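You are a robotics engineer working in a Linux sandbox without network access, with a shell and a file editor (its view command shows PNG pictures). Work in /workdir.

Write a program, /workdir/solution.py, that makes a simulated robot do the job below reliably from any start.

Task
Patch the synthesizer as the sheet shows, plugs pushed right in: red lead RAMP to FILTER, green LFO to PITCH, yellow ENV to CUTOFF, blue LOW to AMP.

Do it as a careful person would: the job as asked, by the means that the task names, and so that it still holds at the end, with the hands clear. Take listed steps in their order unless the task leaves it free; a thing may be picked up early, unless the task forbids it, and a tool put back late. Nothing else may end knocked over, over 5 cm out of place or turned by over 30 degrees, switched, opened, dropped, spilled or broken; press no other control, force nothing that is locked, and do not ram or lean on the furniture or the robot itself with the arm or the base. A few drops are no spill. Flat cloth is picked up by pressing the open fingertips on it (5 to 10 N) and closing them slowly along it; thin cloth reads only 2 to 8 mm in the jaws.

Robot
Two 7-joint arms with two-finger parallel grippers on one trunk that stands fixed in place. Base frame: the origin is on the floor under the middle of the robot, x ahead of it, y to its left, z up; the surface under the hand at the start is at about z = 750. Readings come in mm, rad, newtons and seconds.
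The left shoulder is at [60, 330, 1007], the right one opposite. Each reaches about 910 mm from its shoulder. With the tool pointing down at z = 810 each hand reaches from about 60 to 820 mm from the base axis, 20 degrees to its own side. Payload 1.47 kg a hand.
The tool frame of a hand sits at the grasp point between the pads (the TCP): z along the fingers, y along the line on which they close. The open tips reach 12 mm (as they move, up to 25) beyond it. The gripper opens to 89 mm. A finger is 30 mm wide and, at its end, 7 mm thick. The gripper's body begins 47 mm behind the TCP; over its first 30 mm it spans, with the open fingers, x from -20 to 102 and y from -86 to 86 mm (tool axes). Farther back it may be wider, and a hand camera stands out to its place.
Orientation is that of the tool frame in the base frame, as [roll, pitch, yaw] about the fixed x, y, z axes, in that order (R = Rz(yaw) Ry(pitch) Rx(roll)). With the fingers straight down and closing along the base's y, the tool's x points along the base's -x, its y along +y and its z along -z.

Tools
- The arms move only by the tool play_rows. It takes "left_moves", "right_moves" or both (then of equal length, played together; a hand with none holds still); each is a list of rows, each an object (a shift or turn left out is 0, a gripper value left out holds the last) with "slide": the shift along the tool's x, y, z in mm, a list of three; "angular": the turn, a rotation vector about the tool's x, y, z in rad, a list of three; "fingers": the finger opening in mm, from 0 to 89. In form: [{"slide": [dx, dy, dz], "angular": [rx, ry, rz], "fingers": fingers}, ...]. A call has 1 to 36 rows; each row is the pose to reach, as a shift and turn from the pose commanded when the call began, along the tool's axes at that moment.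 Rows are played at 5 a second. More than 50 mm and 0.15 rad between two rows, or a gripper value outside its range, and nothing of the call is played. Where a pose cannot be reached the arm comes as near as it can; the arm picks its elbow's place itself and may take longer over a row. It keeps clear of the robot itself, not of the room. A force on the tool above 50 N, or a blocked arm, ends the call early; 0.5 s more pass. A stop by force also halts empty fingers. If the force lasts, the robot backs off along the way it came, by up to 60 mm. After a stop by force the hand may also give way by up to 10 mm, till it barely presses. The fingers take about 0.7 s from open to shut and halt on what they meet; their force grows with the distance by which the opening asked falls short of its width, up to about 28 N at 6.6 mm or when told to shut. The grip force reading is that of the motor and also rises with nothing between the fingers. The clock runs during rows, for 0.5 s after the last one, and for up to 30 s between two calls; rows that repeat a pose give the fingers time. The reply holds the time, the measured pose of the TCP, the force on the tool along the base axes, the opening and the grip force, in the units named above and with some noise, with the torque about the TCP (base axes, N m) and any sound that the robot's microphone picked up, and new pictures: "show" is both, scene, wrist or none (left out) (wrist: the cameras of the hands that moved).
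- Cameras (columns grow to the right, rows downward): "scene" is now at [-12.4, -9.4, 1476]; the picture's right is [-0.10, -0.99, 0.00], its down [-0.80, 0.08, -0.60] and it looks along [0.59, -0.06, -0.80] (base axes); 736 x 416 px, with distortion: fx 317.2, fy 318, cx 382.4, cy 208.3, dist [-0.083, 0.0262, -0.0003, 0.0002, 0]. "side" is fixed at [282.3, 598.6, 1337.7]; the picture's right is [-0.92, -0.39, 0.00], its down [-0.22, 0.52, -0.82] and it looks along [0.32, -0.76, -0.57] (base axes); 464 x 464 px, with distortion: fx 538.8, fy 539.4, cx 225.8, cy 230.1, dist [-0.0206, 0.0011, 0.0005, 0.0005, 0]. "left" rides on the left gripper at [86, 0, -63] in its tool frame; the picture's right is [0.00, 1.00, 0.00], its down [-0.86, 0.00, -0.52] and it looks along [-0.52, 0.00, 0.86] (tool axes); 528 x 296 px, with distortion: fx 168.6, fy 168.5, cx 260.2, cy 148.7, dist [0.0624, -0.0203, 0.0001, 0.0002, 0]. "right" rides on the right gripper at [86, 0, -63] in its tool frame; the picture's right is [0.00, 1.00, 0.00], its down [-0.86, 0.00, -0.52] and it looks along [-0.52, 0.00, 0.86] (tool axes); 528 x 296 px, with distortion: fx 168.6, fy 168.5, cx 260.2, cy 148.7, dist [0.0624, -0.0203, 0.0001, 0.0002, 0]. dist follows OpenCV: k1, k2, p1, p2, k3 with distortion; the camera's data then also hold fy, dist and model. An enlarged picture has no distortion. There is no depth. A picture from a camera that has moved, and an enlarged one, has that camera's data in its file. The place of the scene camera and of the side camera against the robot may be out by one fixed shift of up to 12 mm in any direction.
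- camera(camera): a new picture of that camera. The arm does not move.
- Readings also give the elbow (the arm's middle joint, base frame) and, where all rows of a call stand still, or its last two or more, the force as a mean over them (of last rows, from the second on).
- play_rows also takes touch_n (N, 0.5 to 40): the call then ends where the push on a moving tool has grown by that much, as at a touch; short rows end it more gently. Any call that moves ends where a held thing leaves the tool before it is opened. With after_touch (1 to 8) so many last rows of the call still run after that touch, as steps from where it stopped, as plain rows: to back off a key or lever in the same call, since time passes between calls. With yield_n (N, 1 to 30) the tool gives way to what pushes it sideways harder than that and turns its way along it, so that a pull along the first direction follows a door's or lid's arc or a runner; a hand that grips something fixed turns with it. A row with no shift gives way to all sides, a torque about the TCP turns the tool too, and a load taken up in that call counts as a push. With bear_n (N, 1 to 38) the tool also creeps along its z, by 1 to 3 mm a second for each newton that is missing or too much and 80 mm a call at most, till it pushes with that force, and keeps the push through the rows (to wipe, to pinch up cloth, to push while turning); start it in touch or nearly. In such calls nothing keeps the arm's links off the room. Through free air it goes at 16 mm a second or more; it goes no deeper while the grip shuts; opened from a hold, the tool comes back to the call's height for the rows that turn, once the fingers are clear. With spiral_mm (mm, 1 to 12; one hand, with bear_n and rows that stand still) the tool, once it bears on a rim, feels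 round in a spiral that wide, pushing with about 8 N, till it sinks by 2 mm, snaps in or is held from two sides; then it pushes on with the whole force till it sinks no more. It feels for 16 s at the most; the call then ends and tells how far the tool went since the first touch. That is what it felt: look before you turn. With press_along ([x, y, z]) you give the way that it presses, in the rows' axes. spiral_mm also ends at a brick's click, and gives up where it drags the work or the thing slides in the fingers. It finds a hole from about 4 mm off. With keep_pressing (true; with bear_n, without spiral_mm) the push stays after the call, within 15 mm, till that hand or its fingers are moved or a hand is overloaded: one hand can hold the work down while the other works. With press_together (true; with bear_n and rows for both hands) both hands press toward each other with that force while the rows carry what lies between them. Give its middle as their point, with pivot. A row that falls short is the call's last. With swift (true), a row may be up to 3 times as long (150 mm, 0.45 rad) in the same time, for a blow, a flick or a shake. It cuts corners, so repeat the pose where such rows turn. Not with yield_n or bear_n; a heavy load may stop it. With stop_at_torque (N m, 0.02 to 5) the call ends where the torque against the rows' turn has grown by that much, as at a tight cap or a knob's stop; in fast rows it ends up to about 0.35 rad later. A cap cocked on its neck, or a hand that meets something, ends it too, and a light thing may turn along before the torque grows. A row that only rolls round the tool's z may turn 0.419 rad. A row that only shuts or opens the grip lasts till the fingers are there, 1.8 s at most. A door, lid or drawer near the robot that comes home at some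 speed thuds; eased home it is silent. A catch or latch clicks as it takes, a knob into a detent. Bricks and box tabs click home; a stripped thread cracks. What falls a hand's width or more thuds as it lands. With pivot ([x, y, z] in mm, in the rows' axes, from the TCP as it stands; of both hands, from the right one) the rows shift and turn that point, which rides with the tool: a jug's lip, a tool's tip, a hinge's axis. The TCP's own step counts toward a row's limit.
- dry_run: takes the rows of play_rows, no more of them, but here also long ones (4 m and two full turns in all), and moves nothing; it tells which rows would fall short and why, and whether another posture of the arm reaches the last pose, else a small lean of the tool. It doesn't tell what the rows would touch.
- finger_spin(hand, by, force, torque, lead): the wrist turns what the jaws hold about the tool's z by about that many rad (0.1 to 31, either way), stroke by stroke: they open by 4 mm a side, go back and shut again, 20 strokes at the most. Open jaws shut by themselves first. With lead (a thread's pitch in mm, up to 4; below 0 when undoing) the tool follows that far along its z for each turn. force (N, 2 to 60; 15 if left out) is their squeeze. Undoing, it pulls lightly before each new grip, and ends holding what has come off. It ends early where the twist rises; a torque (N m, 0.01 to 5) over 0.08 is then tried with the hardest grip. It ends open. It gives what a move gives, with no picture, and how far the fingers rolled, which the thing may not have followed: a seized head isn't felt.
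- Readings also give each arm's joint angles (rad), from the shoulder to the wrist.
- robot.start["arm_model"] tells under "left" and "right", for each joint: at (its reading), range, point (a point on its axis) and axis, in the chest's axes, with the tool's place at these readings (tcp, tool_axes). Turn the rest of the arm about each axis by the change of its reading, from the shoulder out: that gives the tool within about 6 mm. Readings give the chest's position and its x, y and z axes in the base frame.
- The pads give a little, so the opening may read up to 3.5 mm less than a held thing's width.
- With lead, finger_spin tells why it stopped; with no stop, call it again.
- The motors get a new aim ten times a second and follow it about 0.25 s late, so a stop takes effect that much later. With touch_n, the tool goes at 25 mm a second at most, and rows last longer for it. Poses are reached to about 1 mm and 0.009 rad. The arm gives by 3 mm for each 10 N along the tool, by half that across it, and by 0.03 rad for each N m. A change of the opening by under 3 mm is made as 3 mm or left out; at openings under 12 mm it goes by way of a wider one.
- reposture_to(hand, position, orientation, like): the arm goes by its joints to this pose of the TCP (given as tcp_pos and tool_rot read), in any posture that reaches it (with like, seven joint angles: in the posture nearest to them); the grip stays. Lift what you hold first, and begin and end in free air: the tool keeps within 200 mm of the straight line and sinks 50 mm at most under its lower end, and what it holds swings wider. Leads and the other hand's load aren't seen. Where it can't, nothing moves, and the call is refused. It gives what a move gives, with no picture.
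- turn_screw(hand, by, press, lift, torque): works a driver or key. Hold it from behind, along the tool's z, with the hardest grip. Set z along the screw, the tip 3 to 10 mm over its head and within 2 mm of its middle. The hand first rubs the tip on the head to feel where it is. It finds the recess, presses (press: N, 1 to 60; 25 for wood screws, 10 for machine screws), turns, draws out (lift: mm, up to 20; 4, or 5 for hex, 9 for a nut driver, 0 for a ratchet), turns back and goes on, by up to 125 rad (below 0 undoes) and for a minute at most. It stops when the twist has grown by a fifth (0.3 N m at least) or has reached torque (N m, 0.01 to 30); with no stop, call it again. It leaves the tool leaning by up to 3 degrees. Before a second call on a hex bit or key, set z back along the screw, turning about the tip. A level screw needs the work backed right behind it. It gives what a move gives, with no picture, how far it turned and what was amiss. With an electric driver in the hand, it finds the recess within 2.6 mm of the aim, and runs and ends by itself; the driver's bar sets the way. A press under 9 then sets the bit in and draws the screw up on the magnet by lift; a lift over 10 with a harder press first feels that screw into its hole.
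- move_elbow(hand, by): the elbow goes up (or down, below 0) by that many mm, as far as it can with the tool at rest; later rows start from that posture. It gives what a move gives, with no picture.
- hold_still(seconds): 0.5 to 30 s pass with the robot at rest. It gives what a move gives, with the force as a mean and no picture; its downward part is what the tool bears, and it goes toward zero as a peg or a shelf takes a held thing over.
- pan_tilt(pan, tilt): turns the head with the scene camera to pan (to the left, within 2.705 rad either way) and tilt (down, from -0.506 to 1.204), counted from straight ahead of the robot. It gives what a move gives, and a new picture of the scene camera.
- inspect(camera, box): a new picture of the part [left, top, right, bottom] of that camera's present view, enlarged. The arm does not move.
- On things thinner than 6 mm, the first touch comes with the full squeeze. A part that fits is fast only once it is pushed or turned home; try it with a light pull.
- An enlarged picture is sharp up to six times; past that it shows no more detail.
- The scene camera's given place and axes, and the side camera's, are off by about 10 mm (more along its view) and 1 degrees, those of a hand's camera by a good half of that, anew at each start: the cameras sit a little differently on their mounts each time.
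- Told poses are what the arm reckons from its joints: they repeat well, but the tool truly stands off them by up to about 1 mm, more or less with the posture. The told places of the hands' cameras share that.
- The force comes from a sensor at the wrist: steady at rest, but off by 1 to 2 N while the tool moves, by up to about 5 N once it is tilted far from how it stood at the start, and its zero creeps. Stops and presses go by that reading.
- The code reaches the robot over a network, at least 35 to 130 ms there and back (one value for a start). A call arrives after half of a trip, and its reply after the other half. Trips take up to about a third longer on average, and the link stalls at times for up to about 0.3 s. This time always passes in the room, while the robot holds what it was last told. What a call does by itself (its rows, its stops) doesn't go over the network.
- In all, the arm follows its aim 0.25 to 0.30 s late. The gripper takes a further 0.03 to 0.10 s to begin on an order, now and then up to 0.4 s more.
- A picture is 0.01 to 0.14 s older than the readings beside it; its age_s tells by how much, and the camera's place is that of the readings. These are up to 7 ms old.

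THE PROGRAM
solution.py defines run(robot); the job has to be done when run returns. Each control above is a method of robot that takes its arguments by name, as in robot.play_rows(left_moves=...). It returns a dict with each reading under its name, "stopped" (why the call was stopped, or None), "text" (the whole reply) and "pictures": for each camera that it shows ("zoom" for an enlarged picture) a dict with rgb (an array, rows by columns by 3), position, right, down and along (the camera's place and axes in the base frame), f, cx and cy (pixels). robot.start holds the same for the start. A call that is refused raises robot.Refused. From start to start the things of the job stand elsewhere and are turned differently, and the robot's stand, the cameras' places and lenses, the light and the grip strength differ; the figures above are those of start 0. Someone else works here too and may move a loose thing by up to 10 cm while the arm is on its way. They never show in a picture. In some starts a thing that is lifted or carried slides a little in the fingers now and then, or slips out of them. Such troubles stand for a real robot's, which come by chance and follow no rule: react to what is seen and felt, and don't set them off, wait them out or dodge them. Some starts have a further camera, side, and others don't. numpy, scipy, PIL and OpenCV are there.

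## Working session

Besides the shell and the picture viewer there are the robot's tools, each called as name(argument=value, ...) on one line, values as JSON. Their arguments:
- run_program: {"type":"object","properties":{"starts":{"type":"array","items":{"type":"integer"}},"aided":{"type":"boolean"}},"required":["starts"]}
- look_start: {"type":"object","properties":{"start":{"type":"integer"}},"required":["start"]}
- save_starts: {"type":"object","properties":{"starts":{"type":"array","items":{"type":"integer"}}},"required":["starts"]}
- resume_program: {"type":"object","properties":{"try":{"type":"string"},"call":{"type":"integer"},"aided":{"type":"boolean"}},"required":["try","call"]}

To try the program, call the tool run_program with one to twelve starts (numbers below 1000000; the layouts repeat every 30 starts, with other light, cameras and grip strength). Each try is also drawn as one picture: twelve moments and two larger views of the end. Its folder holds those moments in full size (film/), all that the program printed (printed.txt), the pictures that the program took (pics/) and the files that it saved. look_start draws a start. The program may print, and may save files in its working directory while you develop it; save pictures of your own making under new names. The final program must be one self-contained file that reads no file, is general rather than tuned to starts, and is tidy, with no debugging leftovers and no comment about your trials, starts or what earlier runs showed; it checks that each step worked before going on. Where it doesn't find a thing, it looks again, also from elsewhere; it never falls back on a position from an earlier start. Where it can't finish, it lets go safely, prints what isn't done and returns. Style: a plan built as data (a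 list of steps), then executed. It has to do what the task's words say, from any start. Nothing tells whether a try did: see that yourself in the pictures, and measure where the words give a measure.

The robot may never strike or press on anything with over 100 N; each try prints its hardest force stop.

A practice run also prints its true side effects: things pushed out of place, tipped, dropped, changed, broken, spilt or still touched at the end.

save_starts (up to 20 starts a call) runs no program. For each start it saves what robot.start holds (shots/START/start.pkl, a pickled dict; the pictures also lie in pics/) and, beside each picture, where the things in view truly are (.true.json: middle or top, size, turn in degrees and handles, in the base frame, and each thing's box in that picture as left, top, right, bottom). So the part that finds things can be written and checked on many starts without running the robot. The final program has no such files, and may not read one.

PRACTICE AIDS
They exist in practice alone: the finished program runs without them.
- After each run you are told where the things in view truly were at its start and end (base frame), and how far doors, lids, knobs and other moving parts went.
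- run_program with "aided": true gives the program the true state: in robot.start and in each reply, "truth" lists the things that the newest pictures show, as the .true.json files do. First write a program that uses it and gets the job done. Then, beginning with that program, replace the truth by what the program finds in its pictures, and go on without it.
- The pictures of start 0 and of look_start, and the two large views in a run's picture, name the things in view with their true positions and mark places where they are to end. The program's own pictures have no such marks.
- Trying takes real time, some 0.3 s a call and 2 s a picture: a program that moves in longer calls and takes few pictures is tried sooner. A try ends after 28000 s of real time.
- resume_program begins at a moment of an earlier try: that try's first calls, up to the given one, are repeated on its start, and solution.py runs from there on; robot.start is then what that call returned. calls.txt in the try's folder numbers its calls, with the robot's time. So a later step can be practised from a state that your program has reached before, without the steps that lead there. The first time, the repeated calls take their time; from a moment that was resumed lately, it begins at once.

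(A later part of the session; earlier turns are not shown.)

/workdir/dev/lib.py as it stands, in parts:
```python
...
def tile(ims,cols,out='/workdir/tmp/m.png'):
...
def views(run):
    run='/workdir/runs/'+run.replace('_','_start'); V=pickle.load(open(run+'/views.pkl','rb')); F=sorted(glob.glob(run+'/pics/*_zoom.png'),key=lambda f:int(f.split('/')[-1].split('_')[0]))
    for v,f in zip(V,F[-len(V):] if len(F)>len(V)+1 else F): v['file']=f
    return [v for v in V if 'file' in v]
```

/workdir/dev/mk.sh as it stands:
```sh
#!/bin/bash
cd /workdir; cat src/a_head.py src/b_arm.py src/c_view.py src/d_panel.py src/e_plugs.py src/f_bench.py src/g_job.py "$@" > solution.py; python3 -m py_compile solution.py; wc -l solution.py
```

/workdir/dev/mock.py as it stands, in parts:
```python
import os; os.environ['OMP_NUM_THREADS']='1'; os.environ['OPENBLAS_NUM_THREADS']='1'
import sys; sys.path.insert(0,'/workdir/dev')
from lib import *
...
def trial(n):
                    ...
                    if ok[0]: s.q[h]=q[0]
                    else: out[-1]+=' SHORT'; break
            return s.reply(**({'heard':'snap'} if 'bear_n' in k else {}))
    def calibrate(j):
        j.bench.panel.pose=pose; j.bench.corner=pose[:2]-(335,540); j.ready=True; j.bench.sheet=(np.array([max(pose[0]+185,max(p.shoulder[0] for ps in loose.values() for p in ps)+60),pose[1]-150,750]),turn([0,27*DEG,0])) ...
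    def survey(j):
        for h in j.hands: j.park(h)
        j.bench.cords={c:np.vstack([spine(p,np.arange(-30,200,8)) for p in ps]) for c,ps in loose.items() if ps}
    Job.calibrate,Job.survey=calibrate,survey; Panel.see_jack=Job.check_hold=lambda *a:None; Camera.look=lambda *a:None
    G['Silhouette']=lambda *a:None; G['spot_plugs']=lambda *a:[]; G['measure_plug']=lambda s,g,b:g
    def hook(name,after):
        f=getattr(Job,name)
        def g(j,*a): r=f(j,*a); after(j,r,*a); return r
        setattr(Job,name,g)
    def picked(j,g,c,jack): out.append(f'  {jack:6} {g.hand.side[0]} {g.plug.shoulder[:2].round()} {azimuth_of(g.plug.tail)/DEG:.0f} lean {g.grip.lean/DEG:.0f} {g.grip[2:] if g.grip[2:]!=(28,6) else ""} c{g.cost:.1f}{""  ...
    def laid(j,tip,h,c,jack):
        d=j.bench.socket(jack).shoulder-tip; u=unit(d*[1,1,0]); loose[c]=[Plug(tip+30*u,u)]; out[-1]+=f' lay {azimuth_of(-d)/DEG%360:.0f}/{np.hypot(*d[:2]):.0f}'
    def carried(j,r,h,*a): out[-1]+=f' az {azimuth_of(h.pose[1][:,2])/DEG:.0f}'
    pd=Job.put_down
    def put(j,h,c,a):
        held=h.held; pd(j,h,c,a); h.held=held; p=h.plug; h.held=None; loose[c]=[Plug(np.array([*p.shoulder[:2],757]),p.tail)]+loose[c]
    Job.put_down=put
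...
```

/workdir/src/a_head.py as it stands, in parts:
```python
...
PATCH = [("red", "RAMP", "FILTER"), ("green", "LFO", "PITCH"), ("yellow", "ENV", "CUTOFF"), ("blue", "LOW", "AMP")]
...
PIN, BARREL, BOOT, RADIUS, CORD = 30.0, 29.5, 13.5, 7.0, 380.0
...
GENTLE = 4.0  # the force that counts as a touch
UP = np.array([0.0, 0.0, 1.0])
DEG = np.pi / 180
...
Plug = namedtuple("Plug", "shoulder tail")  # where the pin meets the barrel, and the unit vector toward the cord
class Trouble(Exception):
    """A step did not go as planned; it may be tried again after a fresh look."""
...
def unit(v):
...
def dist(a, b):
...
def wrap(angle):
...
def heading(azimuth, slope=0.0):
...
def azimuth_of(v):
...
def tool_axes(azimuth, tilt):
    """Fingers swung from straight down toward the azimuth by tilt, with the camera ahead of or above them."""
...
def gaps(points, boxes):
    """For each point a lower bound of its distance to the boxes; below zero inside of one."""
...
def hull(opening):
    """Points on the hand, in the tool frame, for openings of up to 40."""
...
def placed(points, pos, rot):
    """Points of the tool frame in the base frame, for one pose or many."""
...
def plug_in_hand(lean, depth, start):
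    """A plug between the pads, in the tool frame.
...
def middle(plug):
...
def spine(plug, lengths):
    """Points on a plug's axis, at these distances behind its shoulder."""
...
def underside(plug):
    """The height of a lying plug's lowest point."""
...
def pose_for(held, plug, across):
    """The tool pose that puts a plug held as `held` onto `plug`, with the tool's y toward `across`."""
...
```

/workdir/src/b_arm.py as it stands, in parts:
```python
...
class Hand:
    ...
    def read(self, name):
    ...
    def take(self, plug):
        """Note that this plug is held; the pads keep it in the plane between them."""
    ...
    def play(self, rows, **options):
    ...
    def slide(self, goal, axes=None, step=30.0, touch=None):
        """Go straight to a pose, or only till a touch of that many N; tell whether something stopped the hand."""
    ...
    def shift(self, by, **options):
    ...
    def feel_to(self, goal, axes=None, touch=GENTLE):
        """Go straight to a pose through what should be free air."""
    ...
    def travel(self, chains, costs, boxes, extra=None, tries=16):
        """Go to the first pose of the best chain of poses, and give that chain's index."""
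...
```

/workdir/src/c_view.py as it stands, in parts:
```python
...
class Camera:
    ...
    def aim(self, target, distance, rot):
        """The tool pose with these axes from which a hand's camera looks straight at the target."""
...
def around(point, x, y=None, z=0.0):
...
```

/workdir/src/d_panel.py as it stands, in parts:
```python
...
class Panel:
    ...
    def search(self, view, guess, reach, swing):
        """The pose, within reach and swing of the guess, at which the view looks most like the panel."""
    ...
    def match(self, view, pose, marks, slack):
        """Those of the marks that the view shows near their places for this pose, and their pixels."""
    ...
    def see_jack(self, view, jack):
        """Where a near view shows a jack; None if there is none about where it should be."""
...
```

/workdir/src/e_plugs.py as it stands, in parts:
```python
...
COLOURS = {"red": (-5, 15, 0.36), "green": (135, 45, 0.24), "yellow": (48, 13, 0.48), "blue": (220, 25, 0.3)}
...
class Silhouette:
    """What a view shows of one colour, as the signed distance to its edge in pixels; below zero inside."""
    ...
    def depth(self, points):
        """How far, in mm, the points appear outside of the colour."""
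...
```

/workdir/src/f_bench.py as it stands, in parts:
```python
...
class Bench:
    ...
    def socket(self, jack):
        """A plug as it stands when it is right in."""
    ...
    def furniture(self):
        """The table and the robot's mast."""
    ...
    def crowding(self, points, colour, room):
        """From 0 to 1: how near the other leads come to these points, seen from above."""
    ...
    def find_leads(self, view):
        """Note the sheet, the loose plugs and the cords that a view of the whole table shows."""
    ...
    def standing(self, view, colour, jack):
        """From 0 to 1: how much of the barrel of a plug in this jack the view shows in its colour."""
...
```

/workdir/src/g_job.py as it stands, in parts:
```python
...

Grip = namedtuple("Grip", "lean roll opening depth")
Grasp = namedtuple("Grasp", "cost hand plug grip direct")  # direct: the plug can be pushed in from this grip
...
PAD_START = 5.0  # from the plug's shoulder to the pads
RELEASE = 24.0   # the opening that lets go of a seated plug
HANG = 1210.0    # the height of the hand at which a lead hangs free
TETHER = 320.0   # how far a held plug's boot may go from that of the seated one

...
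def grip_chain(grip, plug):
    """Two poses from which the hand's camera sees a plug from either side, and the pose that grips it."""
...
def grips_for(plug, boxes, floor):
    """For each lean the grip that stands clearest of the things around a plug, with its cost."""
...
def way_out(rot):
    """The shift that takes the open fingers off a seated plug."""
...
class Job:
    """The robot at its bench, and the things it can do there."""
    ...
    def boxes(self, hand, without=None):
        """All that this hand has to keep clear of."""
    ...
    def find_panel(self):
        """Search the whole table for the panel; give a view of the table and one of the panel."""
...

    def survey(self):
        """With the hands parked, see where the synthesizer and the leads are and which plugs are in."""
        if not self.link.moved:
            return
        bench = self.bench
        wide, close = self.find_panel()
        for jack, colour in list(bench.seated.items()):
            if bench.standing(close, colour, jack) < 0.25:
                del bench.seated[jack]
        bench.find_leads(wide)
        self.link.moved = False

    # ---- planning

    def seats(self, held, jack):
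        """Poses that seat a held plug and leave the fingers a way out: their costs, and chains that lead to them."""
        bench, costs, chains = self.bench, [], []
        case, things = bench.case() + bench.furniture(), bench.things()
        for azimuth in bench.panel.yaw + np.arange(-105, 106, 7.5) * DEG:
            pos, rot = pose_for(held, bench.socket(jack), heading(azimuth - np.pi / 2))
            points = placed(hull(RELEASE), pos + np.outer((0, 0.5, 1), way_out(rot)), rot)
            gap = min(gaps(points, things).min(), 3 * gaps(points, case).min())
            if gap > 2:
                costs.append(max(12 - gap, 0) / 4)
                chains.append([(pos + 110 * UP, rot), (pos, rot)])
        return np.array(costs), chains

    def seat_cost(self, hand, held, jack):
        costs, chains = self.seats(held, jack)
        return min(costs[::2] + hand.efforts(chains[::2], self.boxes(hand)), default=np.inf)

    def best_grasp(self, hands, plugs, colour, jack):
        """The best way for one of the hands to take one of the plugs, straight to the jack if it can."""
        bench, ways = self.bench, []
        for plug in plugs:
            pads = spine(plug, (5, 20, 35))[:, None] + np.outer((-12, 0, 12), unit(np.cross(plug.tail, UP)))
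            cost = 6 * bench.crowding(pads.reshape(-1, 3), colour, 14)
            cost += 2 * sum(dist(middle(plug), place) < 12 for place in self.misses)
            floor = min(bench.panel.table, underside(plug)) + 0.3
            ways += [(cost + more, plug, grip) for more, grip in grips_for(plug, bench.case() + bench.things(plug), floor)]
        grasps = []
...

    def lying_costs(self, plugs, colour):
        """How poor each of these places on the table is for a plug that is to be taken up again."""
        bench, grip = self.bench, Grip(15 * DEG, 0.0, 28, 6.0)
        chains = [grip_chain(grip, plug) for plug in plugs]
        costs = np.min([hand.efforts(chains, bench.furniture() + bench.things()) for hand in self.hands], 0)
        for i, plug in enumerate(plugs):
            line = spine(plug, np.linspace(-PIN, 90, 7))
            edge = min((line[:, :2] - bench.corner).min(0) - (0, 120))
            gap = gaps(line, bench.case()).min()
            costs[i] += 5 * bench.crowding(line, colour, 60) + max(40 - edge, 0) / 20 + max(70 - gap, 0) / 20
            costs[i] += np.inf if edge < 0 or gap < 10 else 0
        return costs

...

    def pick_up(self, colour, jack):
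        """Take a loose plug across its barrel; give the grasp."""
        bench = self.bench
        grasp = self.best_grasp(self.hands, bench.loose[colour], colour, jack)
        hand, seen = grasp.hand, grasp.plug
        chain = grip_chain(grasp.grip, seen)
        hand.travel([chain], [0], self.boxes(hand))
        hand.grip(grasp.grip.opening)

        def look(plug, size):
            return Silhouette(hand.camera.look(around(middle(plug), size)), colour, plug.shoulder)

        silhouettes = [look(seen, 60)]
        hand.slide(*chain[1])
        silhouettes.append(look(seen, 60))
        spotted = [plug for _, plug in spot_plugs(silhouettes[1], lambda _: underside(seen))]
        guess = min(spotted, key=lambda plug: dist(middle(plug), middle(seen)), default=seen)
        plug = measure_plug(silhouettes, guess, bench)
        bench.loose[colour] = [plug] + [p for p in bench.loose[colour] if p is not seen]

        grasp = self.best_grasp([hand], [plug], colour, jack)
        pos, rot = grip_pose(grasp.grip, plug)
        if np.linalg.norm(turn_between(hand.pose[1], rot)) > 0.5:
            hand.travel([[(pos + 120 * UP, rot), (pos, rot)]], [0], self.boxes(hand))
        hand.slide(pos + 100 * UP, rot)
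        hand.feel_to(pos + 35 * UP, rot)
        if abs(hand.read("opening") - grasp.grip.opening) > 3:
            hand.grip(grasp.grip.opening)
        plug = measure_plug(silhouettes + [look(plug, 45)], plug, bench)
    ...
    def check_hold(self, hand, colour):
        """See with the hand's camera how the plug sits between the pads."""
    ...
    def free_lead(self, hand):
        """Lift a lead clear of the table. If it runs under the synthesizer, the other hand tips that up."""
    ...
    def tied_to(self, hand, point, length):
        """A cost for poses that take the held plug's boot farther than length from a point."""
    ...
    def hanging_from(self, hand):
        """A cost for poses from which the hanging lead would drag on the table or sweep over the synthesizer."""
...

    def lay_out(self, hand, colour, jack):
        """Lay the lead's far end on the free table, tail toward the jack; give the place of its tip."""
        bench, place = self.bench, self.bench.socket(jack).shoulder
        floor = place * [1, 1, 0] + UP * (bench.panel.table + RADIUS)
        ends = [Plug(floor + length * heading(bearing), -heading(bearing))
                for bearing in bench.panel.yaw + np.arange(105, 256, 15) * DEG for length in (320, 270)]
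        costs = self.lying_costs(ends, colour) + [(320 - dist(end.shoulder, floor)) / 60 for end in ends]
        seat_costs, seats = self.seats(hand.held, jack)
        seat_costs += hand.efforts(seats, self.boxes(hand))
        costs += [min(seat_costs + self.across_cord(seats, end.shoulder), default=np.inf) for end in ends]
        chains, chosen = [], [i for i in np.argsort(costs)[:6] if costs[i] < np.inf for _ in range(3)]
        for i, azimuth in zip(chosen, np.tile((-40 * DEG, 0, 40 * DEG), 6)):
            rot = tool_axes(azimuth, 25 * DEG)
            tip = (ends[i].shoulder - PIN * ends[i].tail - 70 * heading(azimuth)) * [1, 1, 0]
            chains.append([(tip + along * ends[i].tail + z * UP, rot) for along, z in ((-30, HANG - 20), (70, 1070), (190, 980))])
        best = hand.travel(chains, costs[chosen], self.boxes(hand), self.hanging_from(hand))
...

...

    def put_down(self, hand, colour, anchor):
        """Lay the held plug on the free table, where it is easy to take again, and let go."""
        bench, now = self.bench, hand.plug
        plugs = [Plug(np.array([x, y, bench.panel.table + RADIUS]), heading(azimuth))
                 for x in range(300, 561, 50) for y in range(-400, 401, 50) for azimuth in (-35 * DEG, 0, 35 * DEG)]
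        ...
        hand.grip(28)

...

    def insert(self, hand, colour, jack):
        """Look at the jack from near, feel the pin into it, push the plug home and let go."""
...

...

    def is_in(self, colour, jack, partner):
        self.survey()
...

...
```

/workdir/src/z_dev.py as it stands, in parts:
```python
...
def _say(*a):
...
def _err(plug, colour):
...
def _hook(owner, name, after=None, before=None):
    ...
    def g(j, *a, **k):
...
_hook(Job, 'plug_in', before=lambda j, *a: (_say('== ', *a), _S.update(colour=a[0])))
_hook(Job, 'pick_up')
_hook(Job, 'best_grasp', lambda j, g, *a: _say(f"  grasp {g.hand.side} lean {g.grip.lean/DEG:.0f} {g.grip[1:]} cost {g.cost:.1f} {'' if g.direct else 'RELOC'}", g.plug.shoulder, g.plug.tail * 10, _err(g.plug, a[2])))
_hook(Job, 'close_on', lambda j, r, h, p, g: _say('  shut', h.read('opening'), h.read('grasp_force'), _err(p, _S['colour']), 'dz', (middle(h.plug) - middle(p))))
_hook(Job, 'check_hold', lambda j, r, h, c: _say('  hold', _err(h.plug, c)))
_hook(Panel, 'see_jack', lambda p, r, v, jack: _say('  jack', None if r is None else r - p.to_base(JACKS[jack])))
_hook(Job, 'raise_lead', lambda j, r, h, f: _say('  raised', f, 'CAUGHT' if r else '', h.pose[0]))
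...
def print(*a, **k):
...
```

View /workdir/tmp/m.png

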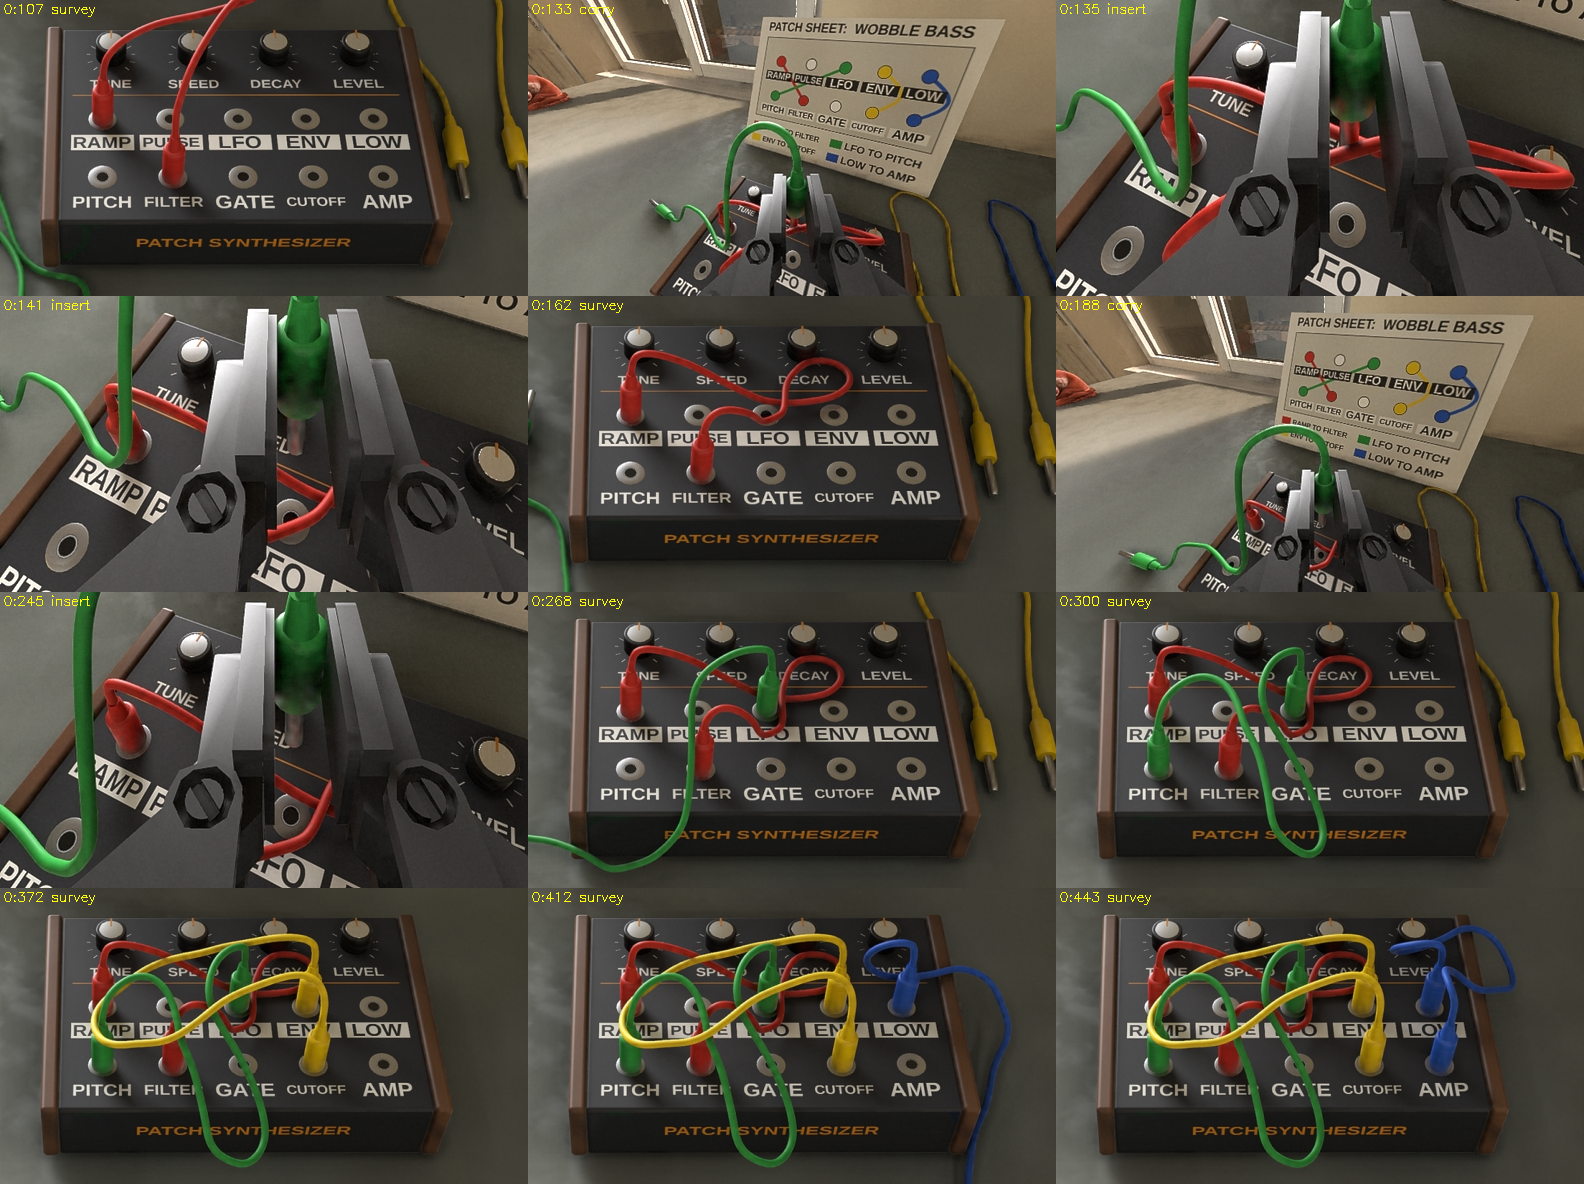

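```bash
cd /workdir; cat > tmp/o.sh <<'E'
#!/bin/bash
# short log of a run
for r in "$@"; do echo "#### $r"; grep -v "  cal \|  hold \|survey\|  raised 4.0  \|inserted\|calibrated" /workdir/runs/${r/_/_start}/out.txt | python3 -c "
import sys,re
o=''
for l in sys.stdin:
    m=re.match(r'\[(\d+) (\d+)\] +(.*)',l)
    if not m: continue
    n,t,s=m.groups()
    if s.startswith('=='): o+='\n'+n+' '+' '.join(s.split()[1:3])
    elif s.startswith('grasp'): g=re.match(r'grasp (.)\w+ lean (\S+) \((.*?)\) cost (\S+) (RELOC)? *\[ *(\S+) +(\S+)',s); last=f' {g[1]} L{g[2]}'+('' if g[3]=='0.0, 28, 6.0' else ' '+g[3])+f' c{g[4]} {g[5] or \"\"}({float(g[6]):.0f},{float(g[7]):.0f})'
    elif s.startswith('shut'): o+=last+' F'+s.split()[2]
    elif s.startswith('laid'): o+=' lay('+','.join(str(round(float(x))) for x in re.findall(r'-?[\d.]+',s)[:2])+')'
    elif s.startswith('carried'): o+=' az'+s.split()[2]
    elif s.startswith('jack'): o+=' J?' if 'None' in s else ' J'
    elif s.startswith('*') and 'bear_n' in s: z=re.search(r', ([\d.]+)\] F',s)[1]; o+=f' [{n}: {z} '+('snap' if 'snap ' in s else 'NO '+s.split('hand):')[-1][:24])+']'
    else: o+=' | '+n+' '+s[:150]
print(o.strip())"; done
E
chmod +x tmp/o.sh; tmp/o.sh 013_20 013_11; cat > tmp/p.py <<'E'
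import sys; sys.path.insert(0,'/workdir/dev')
from lib import *
# panel close-ups after each lead: p.py cols run...
import re
ims=[]
for run in sys.argv[2:]:
    V={v['n']:v for v in views(run)}; seen={}
    for l in open('/workdir/runs/'+run.replace('_','_start')+'/out.txt'):
        m=re.match(r'\[(\d+) \d+\] survey \[.*?\] (\d)',l)
        if m: seen.setdefault(int(m[2]),int(m[1]))
    for k in (2,4,6,8):
        n=seen.get(k,max(seen.values())); im=cv2.resize(cv2.imread(V[n]['file'])[:,40:-40],(380,240),interpolation=cv2.INTER_AREA); cv2.putText(im,f'{run}:{n}',(3,235),0,.45,(0,255,255)); ims.append(im)
tile(ims,int(sys.argv[1]))
E
python3 tmp/p.py 4 013_20 013_11
```

```text
#### 013_20
35 red RAMP l L9 c0.0 (600,282) F28.1 lay(446,388) az14 J [66: 828.5 snap]
74 red FILTER l L9 c4.6 (544,190) F27.7 az-75 J [97: 826.6 snap]
105 green LFO l L9 0.0, 20, 6.0 c1.1 (460,174) F28.0 lay(444,298) az22 J [136: 828.1 snap]
144 green PITCH l L9 c0.3 (515,170) F28.2 az-98 J [167: 825.8 snap]
175 yellow ENV r L15 0.17453292519943295, 20, 3.5 c6.2 (531,-197) F28.2 lay(231,-83) az82 J [207: 828.5 snap]
215 yellow CUTOFF l L9 c0.0 (340,-36) F27.7 az15 J? [238: 827.9 snap]
246 blue LOW r L15 c0.5 (370,-240) F27.7 lay(226,-303) | 269 REFUSED reposture_to was refused: it found no way there; nothing moved az105 J [278: 828.2 snap]
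286 blue AMP l L9 c0.0 (351,-177) F27.8 az14 J [309: 824.4 snap] | 317 !! The synthesizer is patched.
#### 013_11
35 red RAMP l L9 c0.0 (588,216) F26.9 lay(559,398) az12 J [66: 825.4 snap]
74 red FILTER l L9 c0.0 (614,237) F27.3 az-78 J [97: 827.4 snap]
105 green LFO l L9 c0.9 (664,170) F26.9 lay(554,308) az20 J [136: 828.1 snap]
144 green PITCH l L9 c0.0 (731,234) F26.9 az-101 J [168: 826.7 snap]
176 yellow ENV r L9 0.0, 20, 6.0 c2.8 (547,-220) F27.1 lay(390,181) | 200 REFUSED reposture_to was refused: it found no way there; nothing moved az72 J [209: 832.9 NO  it sank and bears again] J [215: 827.7 snap]
223 yellow CUTOFF l L9 c0.0 (440,75) F27.4 az-3 J [246: 831.7 NO  it sank and bears again] J [252: 826.2 snap]
260 blue LOW r L9 c0.0 (548,-296) F26.7 lay(389,142) | 284 REFUSED reposture_to was refused: it found no way there; nothing moved az78 J [293: 825.1 snap]
301 red RAMP | 301 !! push a red plug into RAMP: no red plug is in view and in reach
301 red RAMP | 301 !! push a red plug into RAMP: no red plug is in view and in reach
301 red RAMP | 301 !! push a red plug into RAMP: no red plug is in view and in reach | 301 !! Not done: push a red plug into RAMP; push a blue plug into AMP
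```

View /workdir/tmp/m.png

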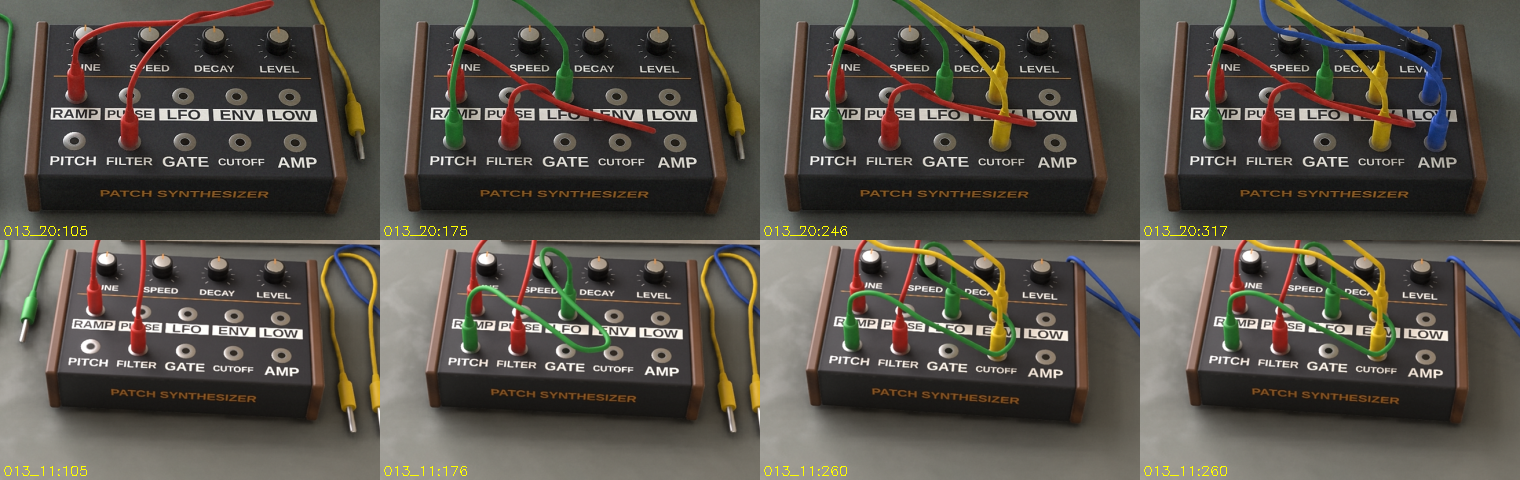

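```bash
cd /workdir; grep -h "hold" runs/013_start*/out.txt | grep tilt | sed 's/.*err//' | tr '\n' ';' | cut -c1-1500; echo; python3 - <<'E'
p='src/g_job.py'; s=open(p).read()
s=s.replace('''Grip = namedtuple(''','''Move = namedtuple("Move", "colour jack anchor")  # anchor: the jack that holds the lead's other plug, or None
Grip = namedtuple(''',1)
a=s.index("    def survey(self)"); b=s.index("    def lying_costs")
s=s[:a]+'''    def survey(self):
        """With the hands parked, see where the synthesizer and the leads are and which plugs are in."""
        if not self.link.moved:
            return
        bench = self.bench
        wide, close = self.find_panel()
        for jack, colour in list(bench.seated.items()):
            if bench.standing(close, colour, jack) < 0.25 and bench.panel.see_jack(close, jack) is not None:
                del bench.seated[jack]
        bench.find_leads(wide)
        self.link.moved = False

    # ---- planning

    def seats(self, held, move):
        """Poses that seat a held plug and leave the fingers a way out: their costs, and chains that lead to them.

        A lead's loop falls ahead of the hand that brings its second plug; from the front or the right it
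        falls away from the jacks that are still to be used.
        """
        bench, costs, chains = self.bench, [], []
        case, things = bench.case() + bench.furniture(), bench.things()
        loop_matters = move.anchor and len(bench.seated) < 2 * len(PATCH) - 1
        for azimuth in np.arange(-105, 106, 7.5) * DEG:
            pos, rot = pose_for(held, bench.socket(move.jack), heading(bench.panel.yaw + azimuth - np.pi / 2))
            points = placed(hull(RELEASE), pos + np.outer((0, 0.5, 1), way_out(rot)), rot)
            gap = min(gaps(points, things).min(), 3 * gaps(points, case).min())
            if gap > 2:
                costs.append(max(12 - gap, 0) / 4 + (3 * max(20 * DEG - azimuth, 0) if loop_matters else 0))
                chains.append([(pos + 110 * UP, rot), (pos, rot)])
        return np.array(costs), chains

    def seat_cost(self, hand, held, move):
        costs, chains = self.seats(held, move)
        return min(costs + hand.efforts(chains, self.boxes(hand)), default=np.inf)

    def best_grasp(self, hands, plugs, move):
        """The best way for one of the hands to take one of the plugs, straight to the jack if it can."""
        bench, ways = self.bench, []
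        for plug in plugs:
            pads = spine(plug, (5, 20, 35))[:, None] + np.outer((-12, 0, 12), unit(np.cross(plug.tail, UP)))
            cost = 6 * bench.crowding(pads.reshape(-1, 3), move.colour, 14)
            cost += 2 * sum(dist(middle(plug), place) < 12 for place in self.misses)
            floor = min(bench.panel.table, underside(plug)) + 0.3
            ways += [(cost + more, plug, grip) for more, grip in grips_for(plug, bench.case() + bench.things(plug), floor)]
        grasps = []
        for hand in hands:
            efforts = hand.efforts([grip_chain(grip, plug) for _, plug, grip in ways], self.boxes(hand))
            seat_cost = lru_cache(None)(lambda lean: self.seat_cost(hand, plug_in_hand(lean, 6.0, PAD_START), move))
            for (cost, plug, grip), effort in zip(ways, efforts):
                if effort < np.inf:
                    onward = seat_cost(grip.lean)
                    grasps.append(Grasp(cost + effort + min(onward, DETOUR), hand, plug, grip, onward < DETOUR))
        if not grasps:
            raise Trouble(f"no {move.colour} plug is in view and in reach")
        return min(grasps, key=lambda grasp: grasp.cost)

'''+s[b:]
s=s.replace("TETHER = 320.0 ","DETOUR = 7.0     # the cost of putting a plug down to take it anew\nTETHER = 320.0 ")
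s=s.replace('''    def pick_up(self, colour, jack):
        """Take a loose plug across its barrel; give the grasp."""
        bench = self.bench
        grasp = self.best_grasp(self.hands, bench.loose[colour], colour, jack)''','''    def pick_up(self, move):
        """Take a loose plug across its barrel; give the grasp."""
        bench, colour = self.bench, move.colour
        grasp = self.best_grasp(self.hands, bench.loose[colour], move)''').replace("self.best_grasp([hand], [plug], colour, jack)","self.best_grasp([hand], [plug], move)")
a=s.index("    def lay_out(self"); b=s.index("    def put_down")
s=s[:a]+'''    def lay_out(self, hand, move):
        """Lay the lead's far end on the free table, tail toward the jack; give the place of its tip."""
        bench, yaw = self.bench, self.bench.panel.yaw
        floor = bench.socket(move.jack).shoulder * [1, 1, 0] + UP * (bench.panel.table + RADIUS)
        places = list(product(np.arange(120, 241, 12) * DEG, (280, 230)))
        ends = [Plug(floor + length * heading(yaw + bearing), -heading(yaw + bearing)) for bearing, length in places]
        costs = self.lying_costs(ends, move.colour) + [abs(bearing - np.pi) + (280 - n) / 60 for bearing, n in places]
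        seat_costs, seats = self.seats(hand.held, move)
        seat_costs += hand.efforts(seats, self.boxes(hand))
        ways = []
        for cost, end in zip(costs, ends):
            onward = seat_costs + self.across_cord(seats, end.shoulder)
            for part in (1.0, 0.5, 0.0) if cost + min(onward, default=np.inf) < np.inf else ():
                azimuth = part * azimuth_of(seats[onward.argmin()][1][1][:, 2])
                tip = (spine(end, [-PIN])[0] - 110 * heading(azimuth)) * [1, 1, 0]
                chain = [(tip + along * end.tail + z * UP, tool_axes(azimuth, 30 * DEG))
                         for along, z in ((-30, HANG - 20), (60, 1075), (170, 990))]
                ways.append((chain, cost + onward.min() - part, end))
        if not ways:
            raise Trouble("there is no free place for the lead's far end")
        chains, costs, ends = zip(*sorted(ways, key=lambda way: way[1])[:30])
        best = hand.travel(chains, costs, self.boxes(hand), self.hanging_from(hand))
        hand.play([{}] * 8)
        for pose in chains[best][1:]:
            hand.slide(*pose, step=15.0)
        bench.loose[move.colour] = [ends[best]]
        return spine(ends[best], [-PIN])[0]

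    def across_cord(self, seats, end):
        """A cost for each seating pose in which the hand would stand over the cord that trails to this end."""
        angles = np.array([abs(wrap(azimuth_of(end - pos) - azimuth_of(-rot[:, 2]))) for _, (pos, rot) in seats])
        return np.maximum(75 * DEG - angles, 0) * 5

    def carry(self, hand, move):
        """Bring the held plug upright over its jack."""
        costs, chains = self.seats(hand.held, move)
        if move.anchor:
            boot, lay = spine(self.bench.socket(move.anchor), [BARREL + BOOT])[0], azimuth_of(hand.plug.tail)
            hand.feel_to(hand.pose[0] + 100 * UP + 20 * unit(boot - hand.pose[0]))
            costs = costs + [abs(wrap(azimuth_of(rot[:, 2]) - lay)) / 2 for _, (_, rot) in chains]
            tie = self.tied_to(hand, boot, TETHER)
        else:
            self.free_lead(hand)
            end = self.lay_out(hand, move)
            costs = costs + self.across_cord(chains, end)
            tie = self.tied_to(hand, end, CORD - 30)
        hand.travel(chains, costs, self.boxes(hand), tie)

'''+s[b:]
s=s.replace('''    def put_down(self, hand, colour, anchor):''','''    def put_down(self, hand, move):''').replace("        bench, now = self.bench, hand.plug\n","        bench, now, (colour, _, anchor) = self.bench, hand.plug, move\n")
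a=s.index("    def insert(self"); b=s.index("    def is_in(self")
s=s[:a]+'''    def aim(self, hand, move):
        """Look at the jack from above; give the pose that seats the held plug, and whether a cord lies near."""
        self.check_hold(hand, move.colour)
        place = self.bench.socket(move.jack).shoulder
        view = hand.camera.look(around(place, 45))
        seen = self.bench.panel.see_jack(view, move.jack)
        cord = min(Silhouette(view, colour, place).depth(place[None])[0] for colour in COLOURS) < 11
        if seen is None and not cord:
            raise Trouble(f"the {move.jack} jack is not where it was")
        return *pose_for(hand.held, Plug(place if seen is None else seen, UP), hand.pose[1][:, 1]), cord

    def sweep(self, hand, pos, rot):
        """Push cords away from a jack with the pin's tip, in a spiral close over the panel."""
        centre = pos + (PIN + 1) * UP
        hand.slide(centre, rot, step=3.0, touch=GENTLE)
        start = hand.pose[0]
        ways = [(centre + min(0.7 * k, 15) * heading(0.55 * k) - start) @ rot for k in range(1, 35)]
        hand.play([{"slide": way.tolist()} for way in ways], touch_n=1.5 * GENTLE)
        hand.shift(8 * UP)
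        hand.slide(centre + 6 * UP, rot)

    def push(self, hand, **feeling):
        """Press the held plug straight down; tell whether it was heard to snap home."""
        hand.play([{}] * 5, bear_n=25, press_along=(-UP @ hand.pose[1]).tolist(), **feeling)
        return "snap" in str(self.link.last.get("heard"))

    def push_home(self, hand, pos, rot):
        """Feel the pin into the jack and push. If it stops just short, a cord may be under a finger: grip higher."""
        hand.slide(pos, rot, step=2.0, touch=GENTLE)
        if self.push(hand, spiral_mm=5):
            return True
        if hand.pose[0][2] - pos[2] > 12 or hand.pose[0][2] - hand.plug.shoulder[2] > 30:
            return False
        plug = hand.plug
        hand.grip(RELEASE - 4)
        hand.shift(8 * UP)
        hand.grip(0)
        hand.take(Plug(plug.shoulder + 2 * UP, UP))
        return self.push(hand, spiral_mm=1)

    def insert(self, hand, move):
        """Put the held plug into the jack below it, and let go."""
        for attempt in range(3):
            pos, rot, cord = self.aim(hand, move)
            hand.feel_to(pos + (PIN + 12) * UP, rot, touch=1.5 * GENTLE)
            if cord or attempt:
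                self.sweep(hand, pos, rot)
            if self.push_home(hand, pos, rot):
                self.bench.seated[move.jack] = move.colour
                hand.grip(RELEASE)
                hand.slide(hand.pose[0] + way_out(rot), step=8.0)
                hand.slide(hand.pose[0] + 3 * way_out(rot) + 60 * UP, touch=GENTLE)
                return
            hand.shift(35 * UP, step=6.0)
            hand.slide(pos + 110 * UP, rot)
        raise Trouble(f"the {move.colour} plug did not snap into {move.jack}")

    def plug_in(self, colour, jack, partner):
        """Put a loose plug of a lead into a jack; the lead's other plug belongs into partner."""
        move = Move(colour, jack, partner if partner in self.bench.seated else None)
        grasp = self.pick_up(move)
        try:
            if grasp.direct:
                self.carry(grasp.hand, move)
                self.insert(grasp.hand, move)
        finally:
            if grasp.hand.held is not None:
                self.put_down(grasp.hand, move)

'''+s[b:]
open(p,'w').write(s)
p='src/z_dev.py'; s=open(p).read()
s=s.replace("_err(g.plug, a[2])","_err(g.plug, a[2].colour)").replace("lambda p, r, v, jack: _say(","lambda p, r, v, jack: v.camera.hand and _say(").replace("_hook(Job, 'pick_up')","_hook(Job, 'pick_up'); _hook(Job, 'sweep', lambda j, r, *a: _say('  sweep')); _hook(Job, 'aim')")
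s=s.replace("lean {g.grip.lean/DEG:.0f} {g.grip[1:]}","lean {g.grip.lean/DEG:.0f} {(round(g.grip.roll/DEG, 0), *g.grip[2:])}")
open(p,'w').write(s)
p='dev/mock.py'; s=open(p).read()
s=s.replace("Panel.see_jack=Job.check_hold=lambda *a:None","Job.check_hold=lambda *a:None; Job.aim=lambda j,h,m:(*pose_for(h.held,j.bench.socket(m.jack),h.pose[1][:,1]),m.jack=='AMP')")
s=s.replace("def picked(j,g,c,jack): out.append(f'  {jack:6}","def picked(j,g,m): out.append(f'  {m.jack:6}").replace("def laid(j,tip,h,c,jack):\n","def laid(j,tip,h,m):\n        c,jack,_=m; out[-1]+=f' top{azimuth_of(h.pose[1][:,0])/DEG:.0f}'\n").replace("loose[c]=[Plug(tip+30*u,u)]","loose[c]=[Plug(tip+70*u,u)]")
s=s.replace("def put(j,h,c,a):\n        held=h.held; pd(j,h,c,a)","def put(j,h,m):\n        c=m.colour; held=h.held; pd(j,h,m)")
open(p,'w').write(s)
E
python3 dev/mock.py 0 29 13 9 | sed 's/ ~[01]\..//g'
```

```text
 [-0.  -0.7 -1.2] tilt 1/0; [-0.3  0.3 -0.9] tilt 0/0; [-0.  -0.4 -1.7] tilt 1/0; [-0.1  0.3 -1.5] tilt 3/0; [ 0.1 -0.5 -2.1] tilt 6/0; [ 0.  -0.4 -1.5] tilt 1/0; [-0.  -0.5 -2.1] tilt 3/0; [ 0.4 -0.3 -1.6] tilt 2/0; [-0.2  0.2 -1.5] tilt 1/0; [-0.3  0.1 -1.9] tilt 3/0; [ 0.   0.2 -2.1] tilt 3/0; [ 0.3 -0.1 -0.6] tilt 2/0; [-0.5 -0.   0.9] tilt 1/0; [0.6 0.2 0.1] tilt 1/0; [-0.3 -0.4 -0.5] tilt 1/0; [0.2 0.3 0.6] tilt 1/0; [-0.4 -1.6 -0.6] tilt 2/0; [-0.7 -1.4 -0.2] tilt 1/0; [ 0.2  0.1 -0.7] tilt 4/0; [-0.4 -0.1 -1.6] tilt 2/0; [ 0.3 -0.6  0.2] tilt 1/0; [-0.3 -0.2 -1.1] tilt 4/0; [ 0.5 -0.9 -0.7] tilt 1/0; [ 1.7 -1.  -1.2] tilt 5/0; [0.  0.7 0.2] tilt 0/0; [-0.9 -0.2 -0.7] tilt 1/0; [-0.8  1.5 -0.6] tilt 5/0; [-0.5  0.1 -0.5] tilt 1/0; [-0.   1.5 -0.2] tilt 0/0; [0.  0.5 1.7] tilt 1/0; [-0.2  0.2 -0.7] tilt 1/0; [ 0.5 -0.1  1.5] tilt 1/0; [-0.6 -0.2  0.1] tilt 1/0;
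multiprocessing.pool.RemoteTraceback: 
"""
Traceback (most recent call last):
  File "/workdir/dev/mock.py", line 61, in trial
    t=time.time(); G['run'](Robot()); out[-1]+=f' {time.time()-t:.0f}s'
                   ~~~~~~~~^^^^^^^^^
  File "sol", line 1434, in run
  File "sol", line 1390, in plug_in
  File "sol", line 1372, in insert
  File "sol", line 1343, in sweep
  File "sol", line 297, in play
  File "sol", line 289, in command
  File "sol", line 419, in call
  File "/workdir/dev/mock.py", line 35, in play_rows
    q,ok=s.arm[h].solve(p+R[0]@r['slide'],R@turn(r['angular']),s.q[h][None],8)
                                                 ~^^^^^^^^^^^
KeyError: 'angular'
"""

The above exception was the direct cause of the following exception:

Traceback (most recent call last):
  File "/workdir/dev/mock.py", line 66, in <module>
    for r in p.imap(trial,[int(a) for a in sys.argv[1:]]): print(r,flush=True)
             ~~~~~~^^^^^^^^^^^^^^^^^^^^^^^^^^^^^^^^^^^^^^
KeyError: 'angular'
```

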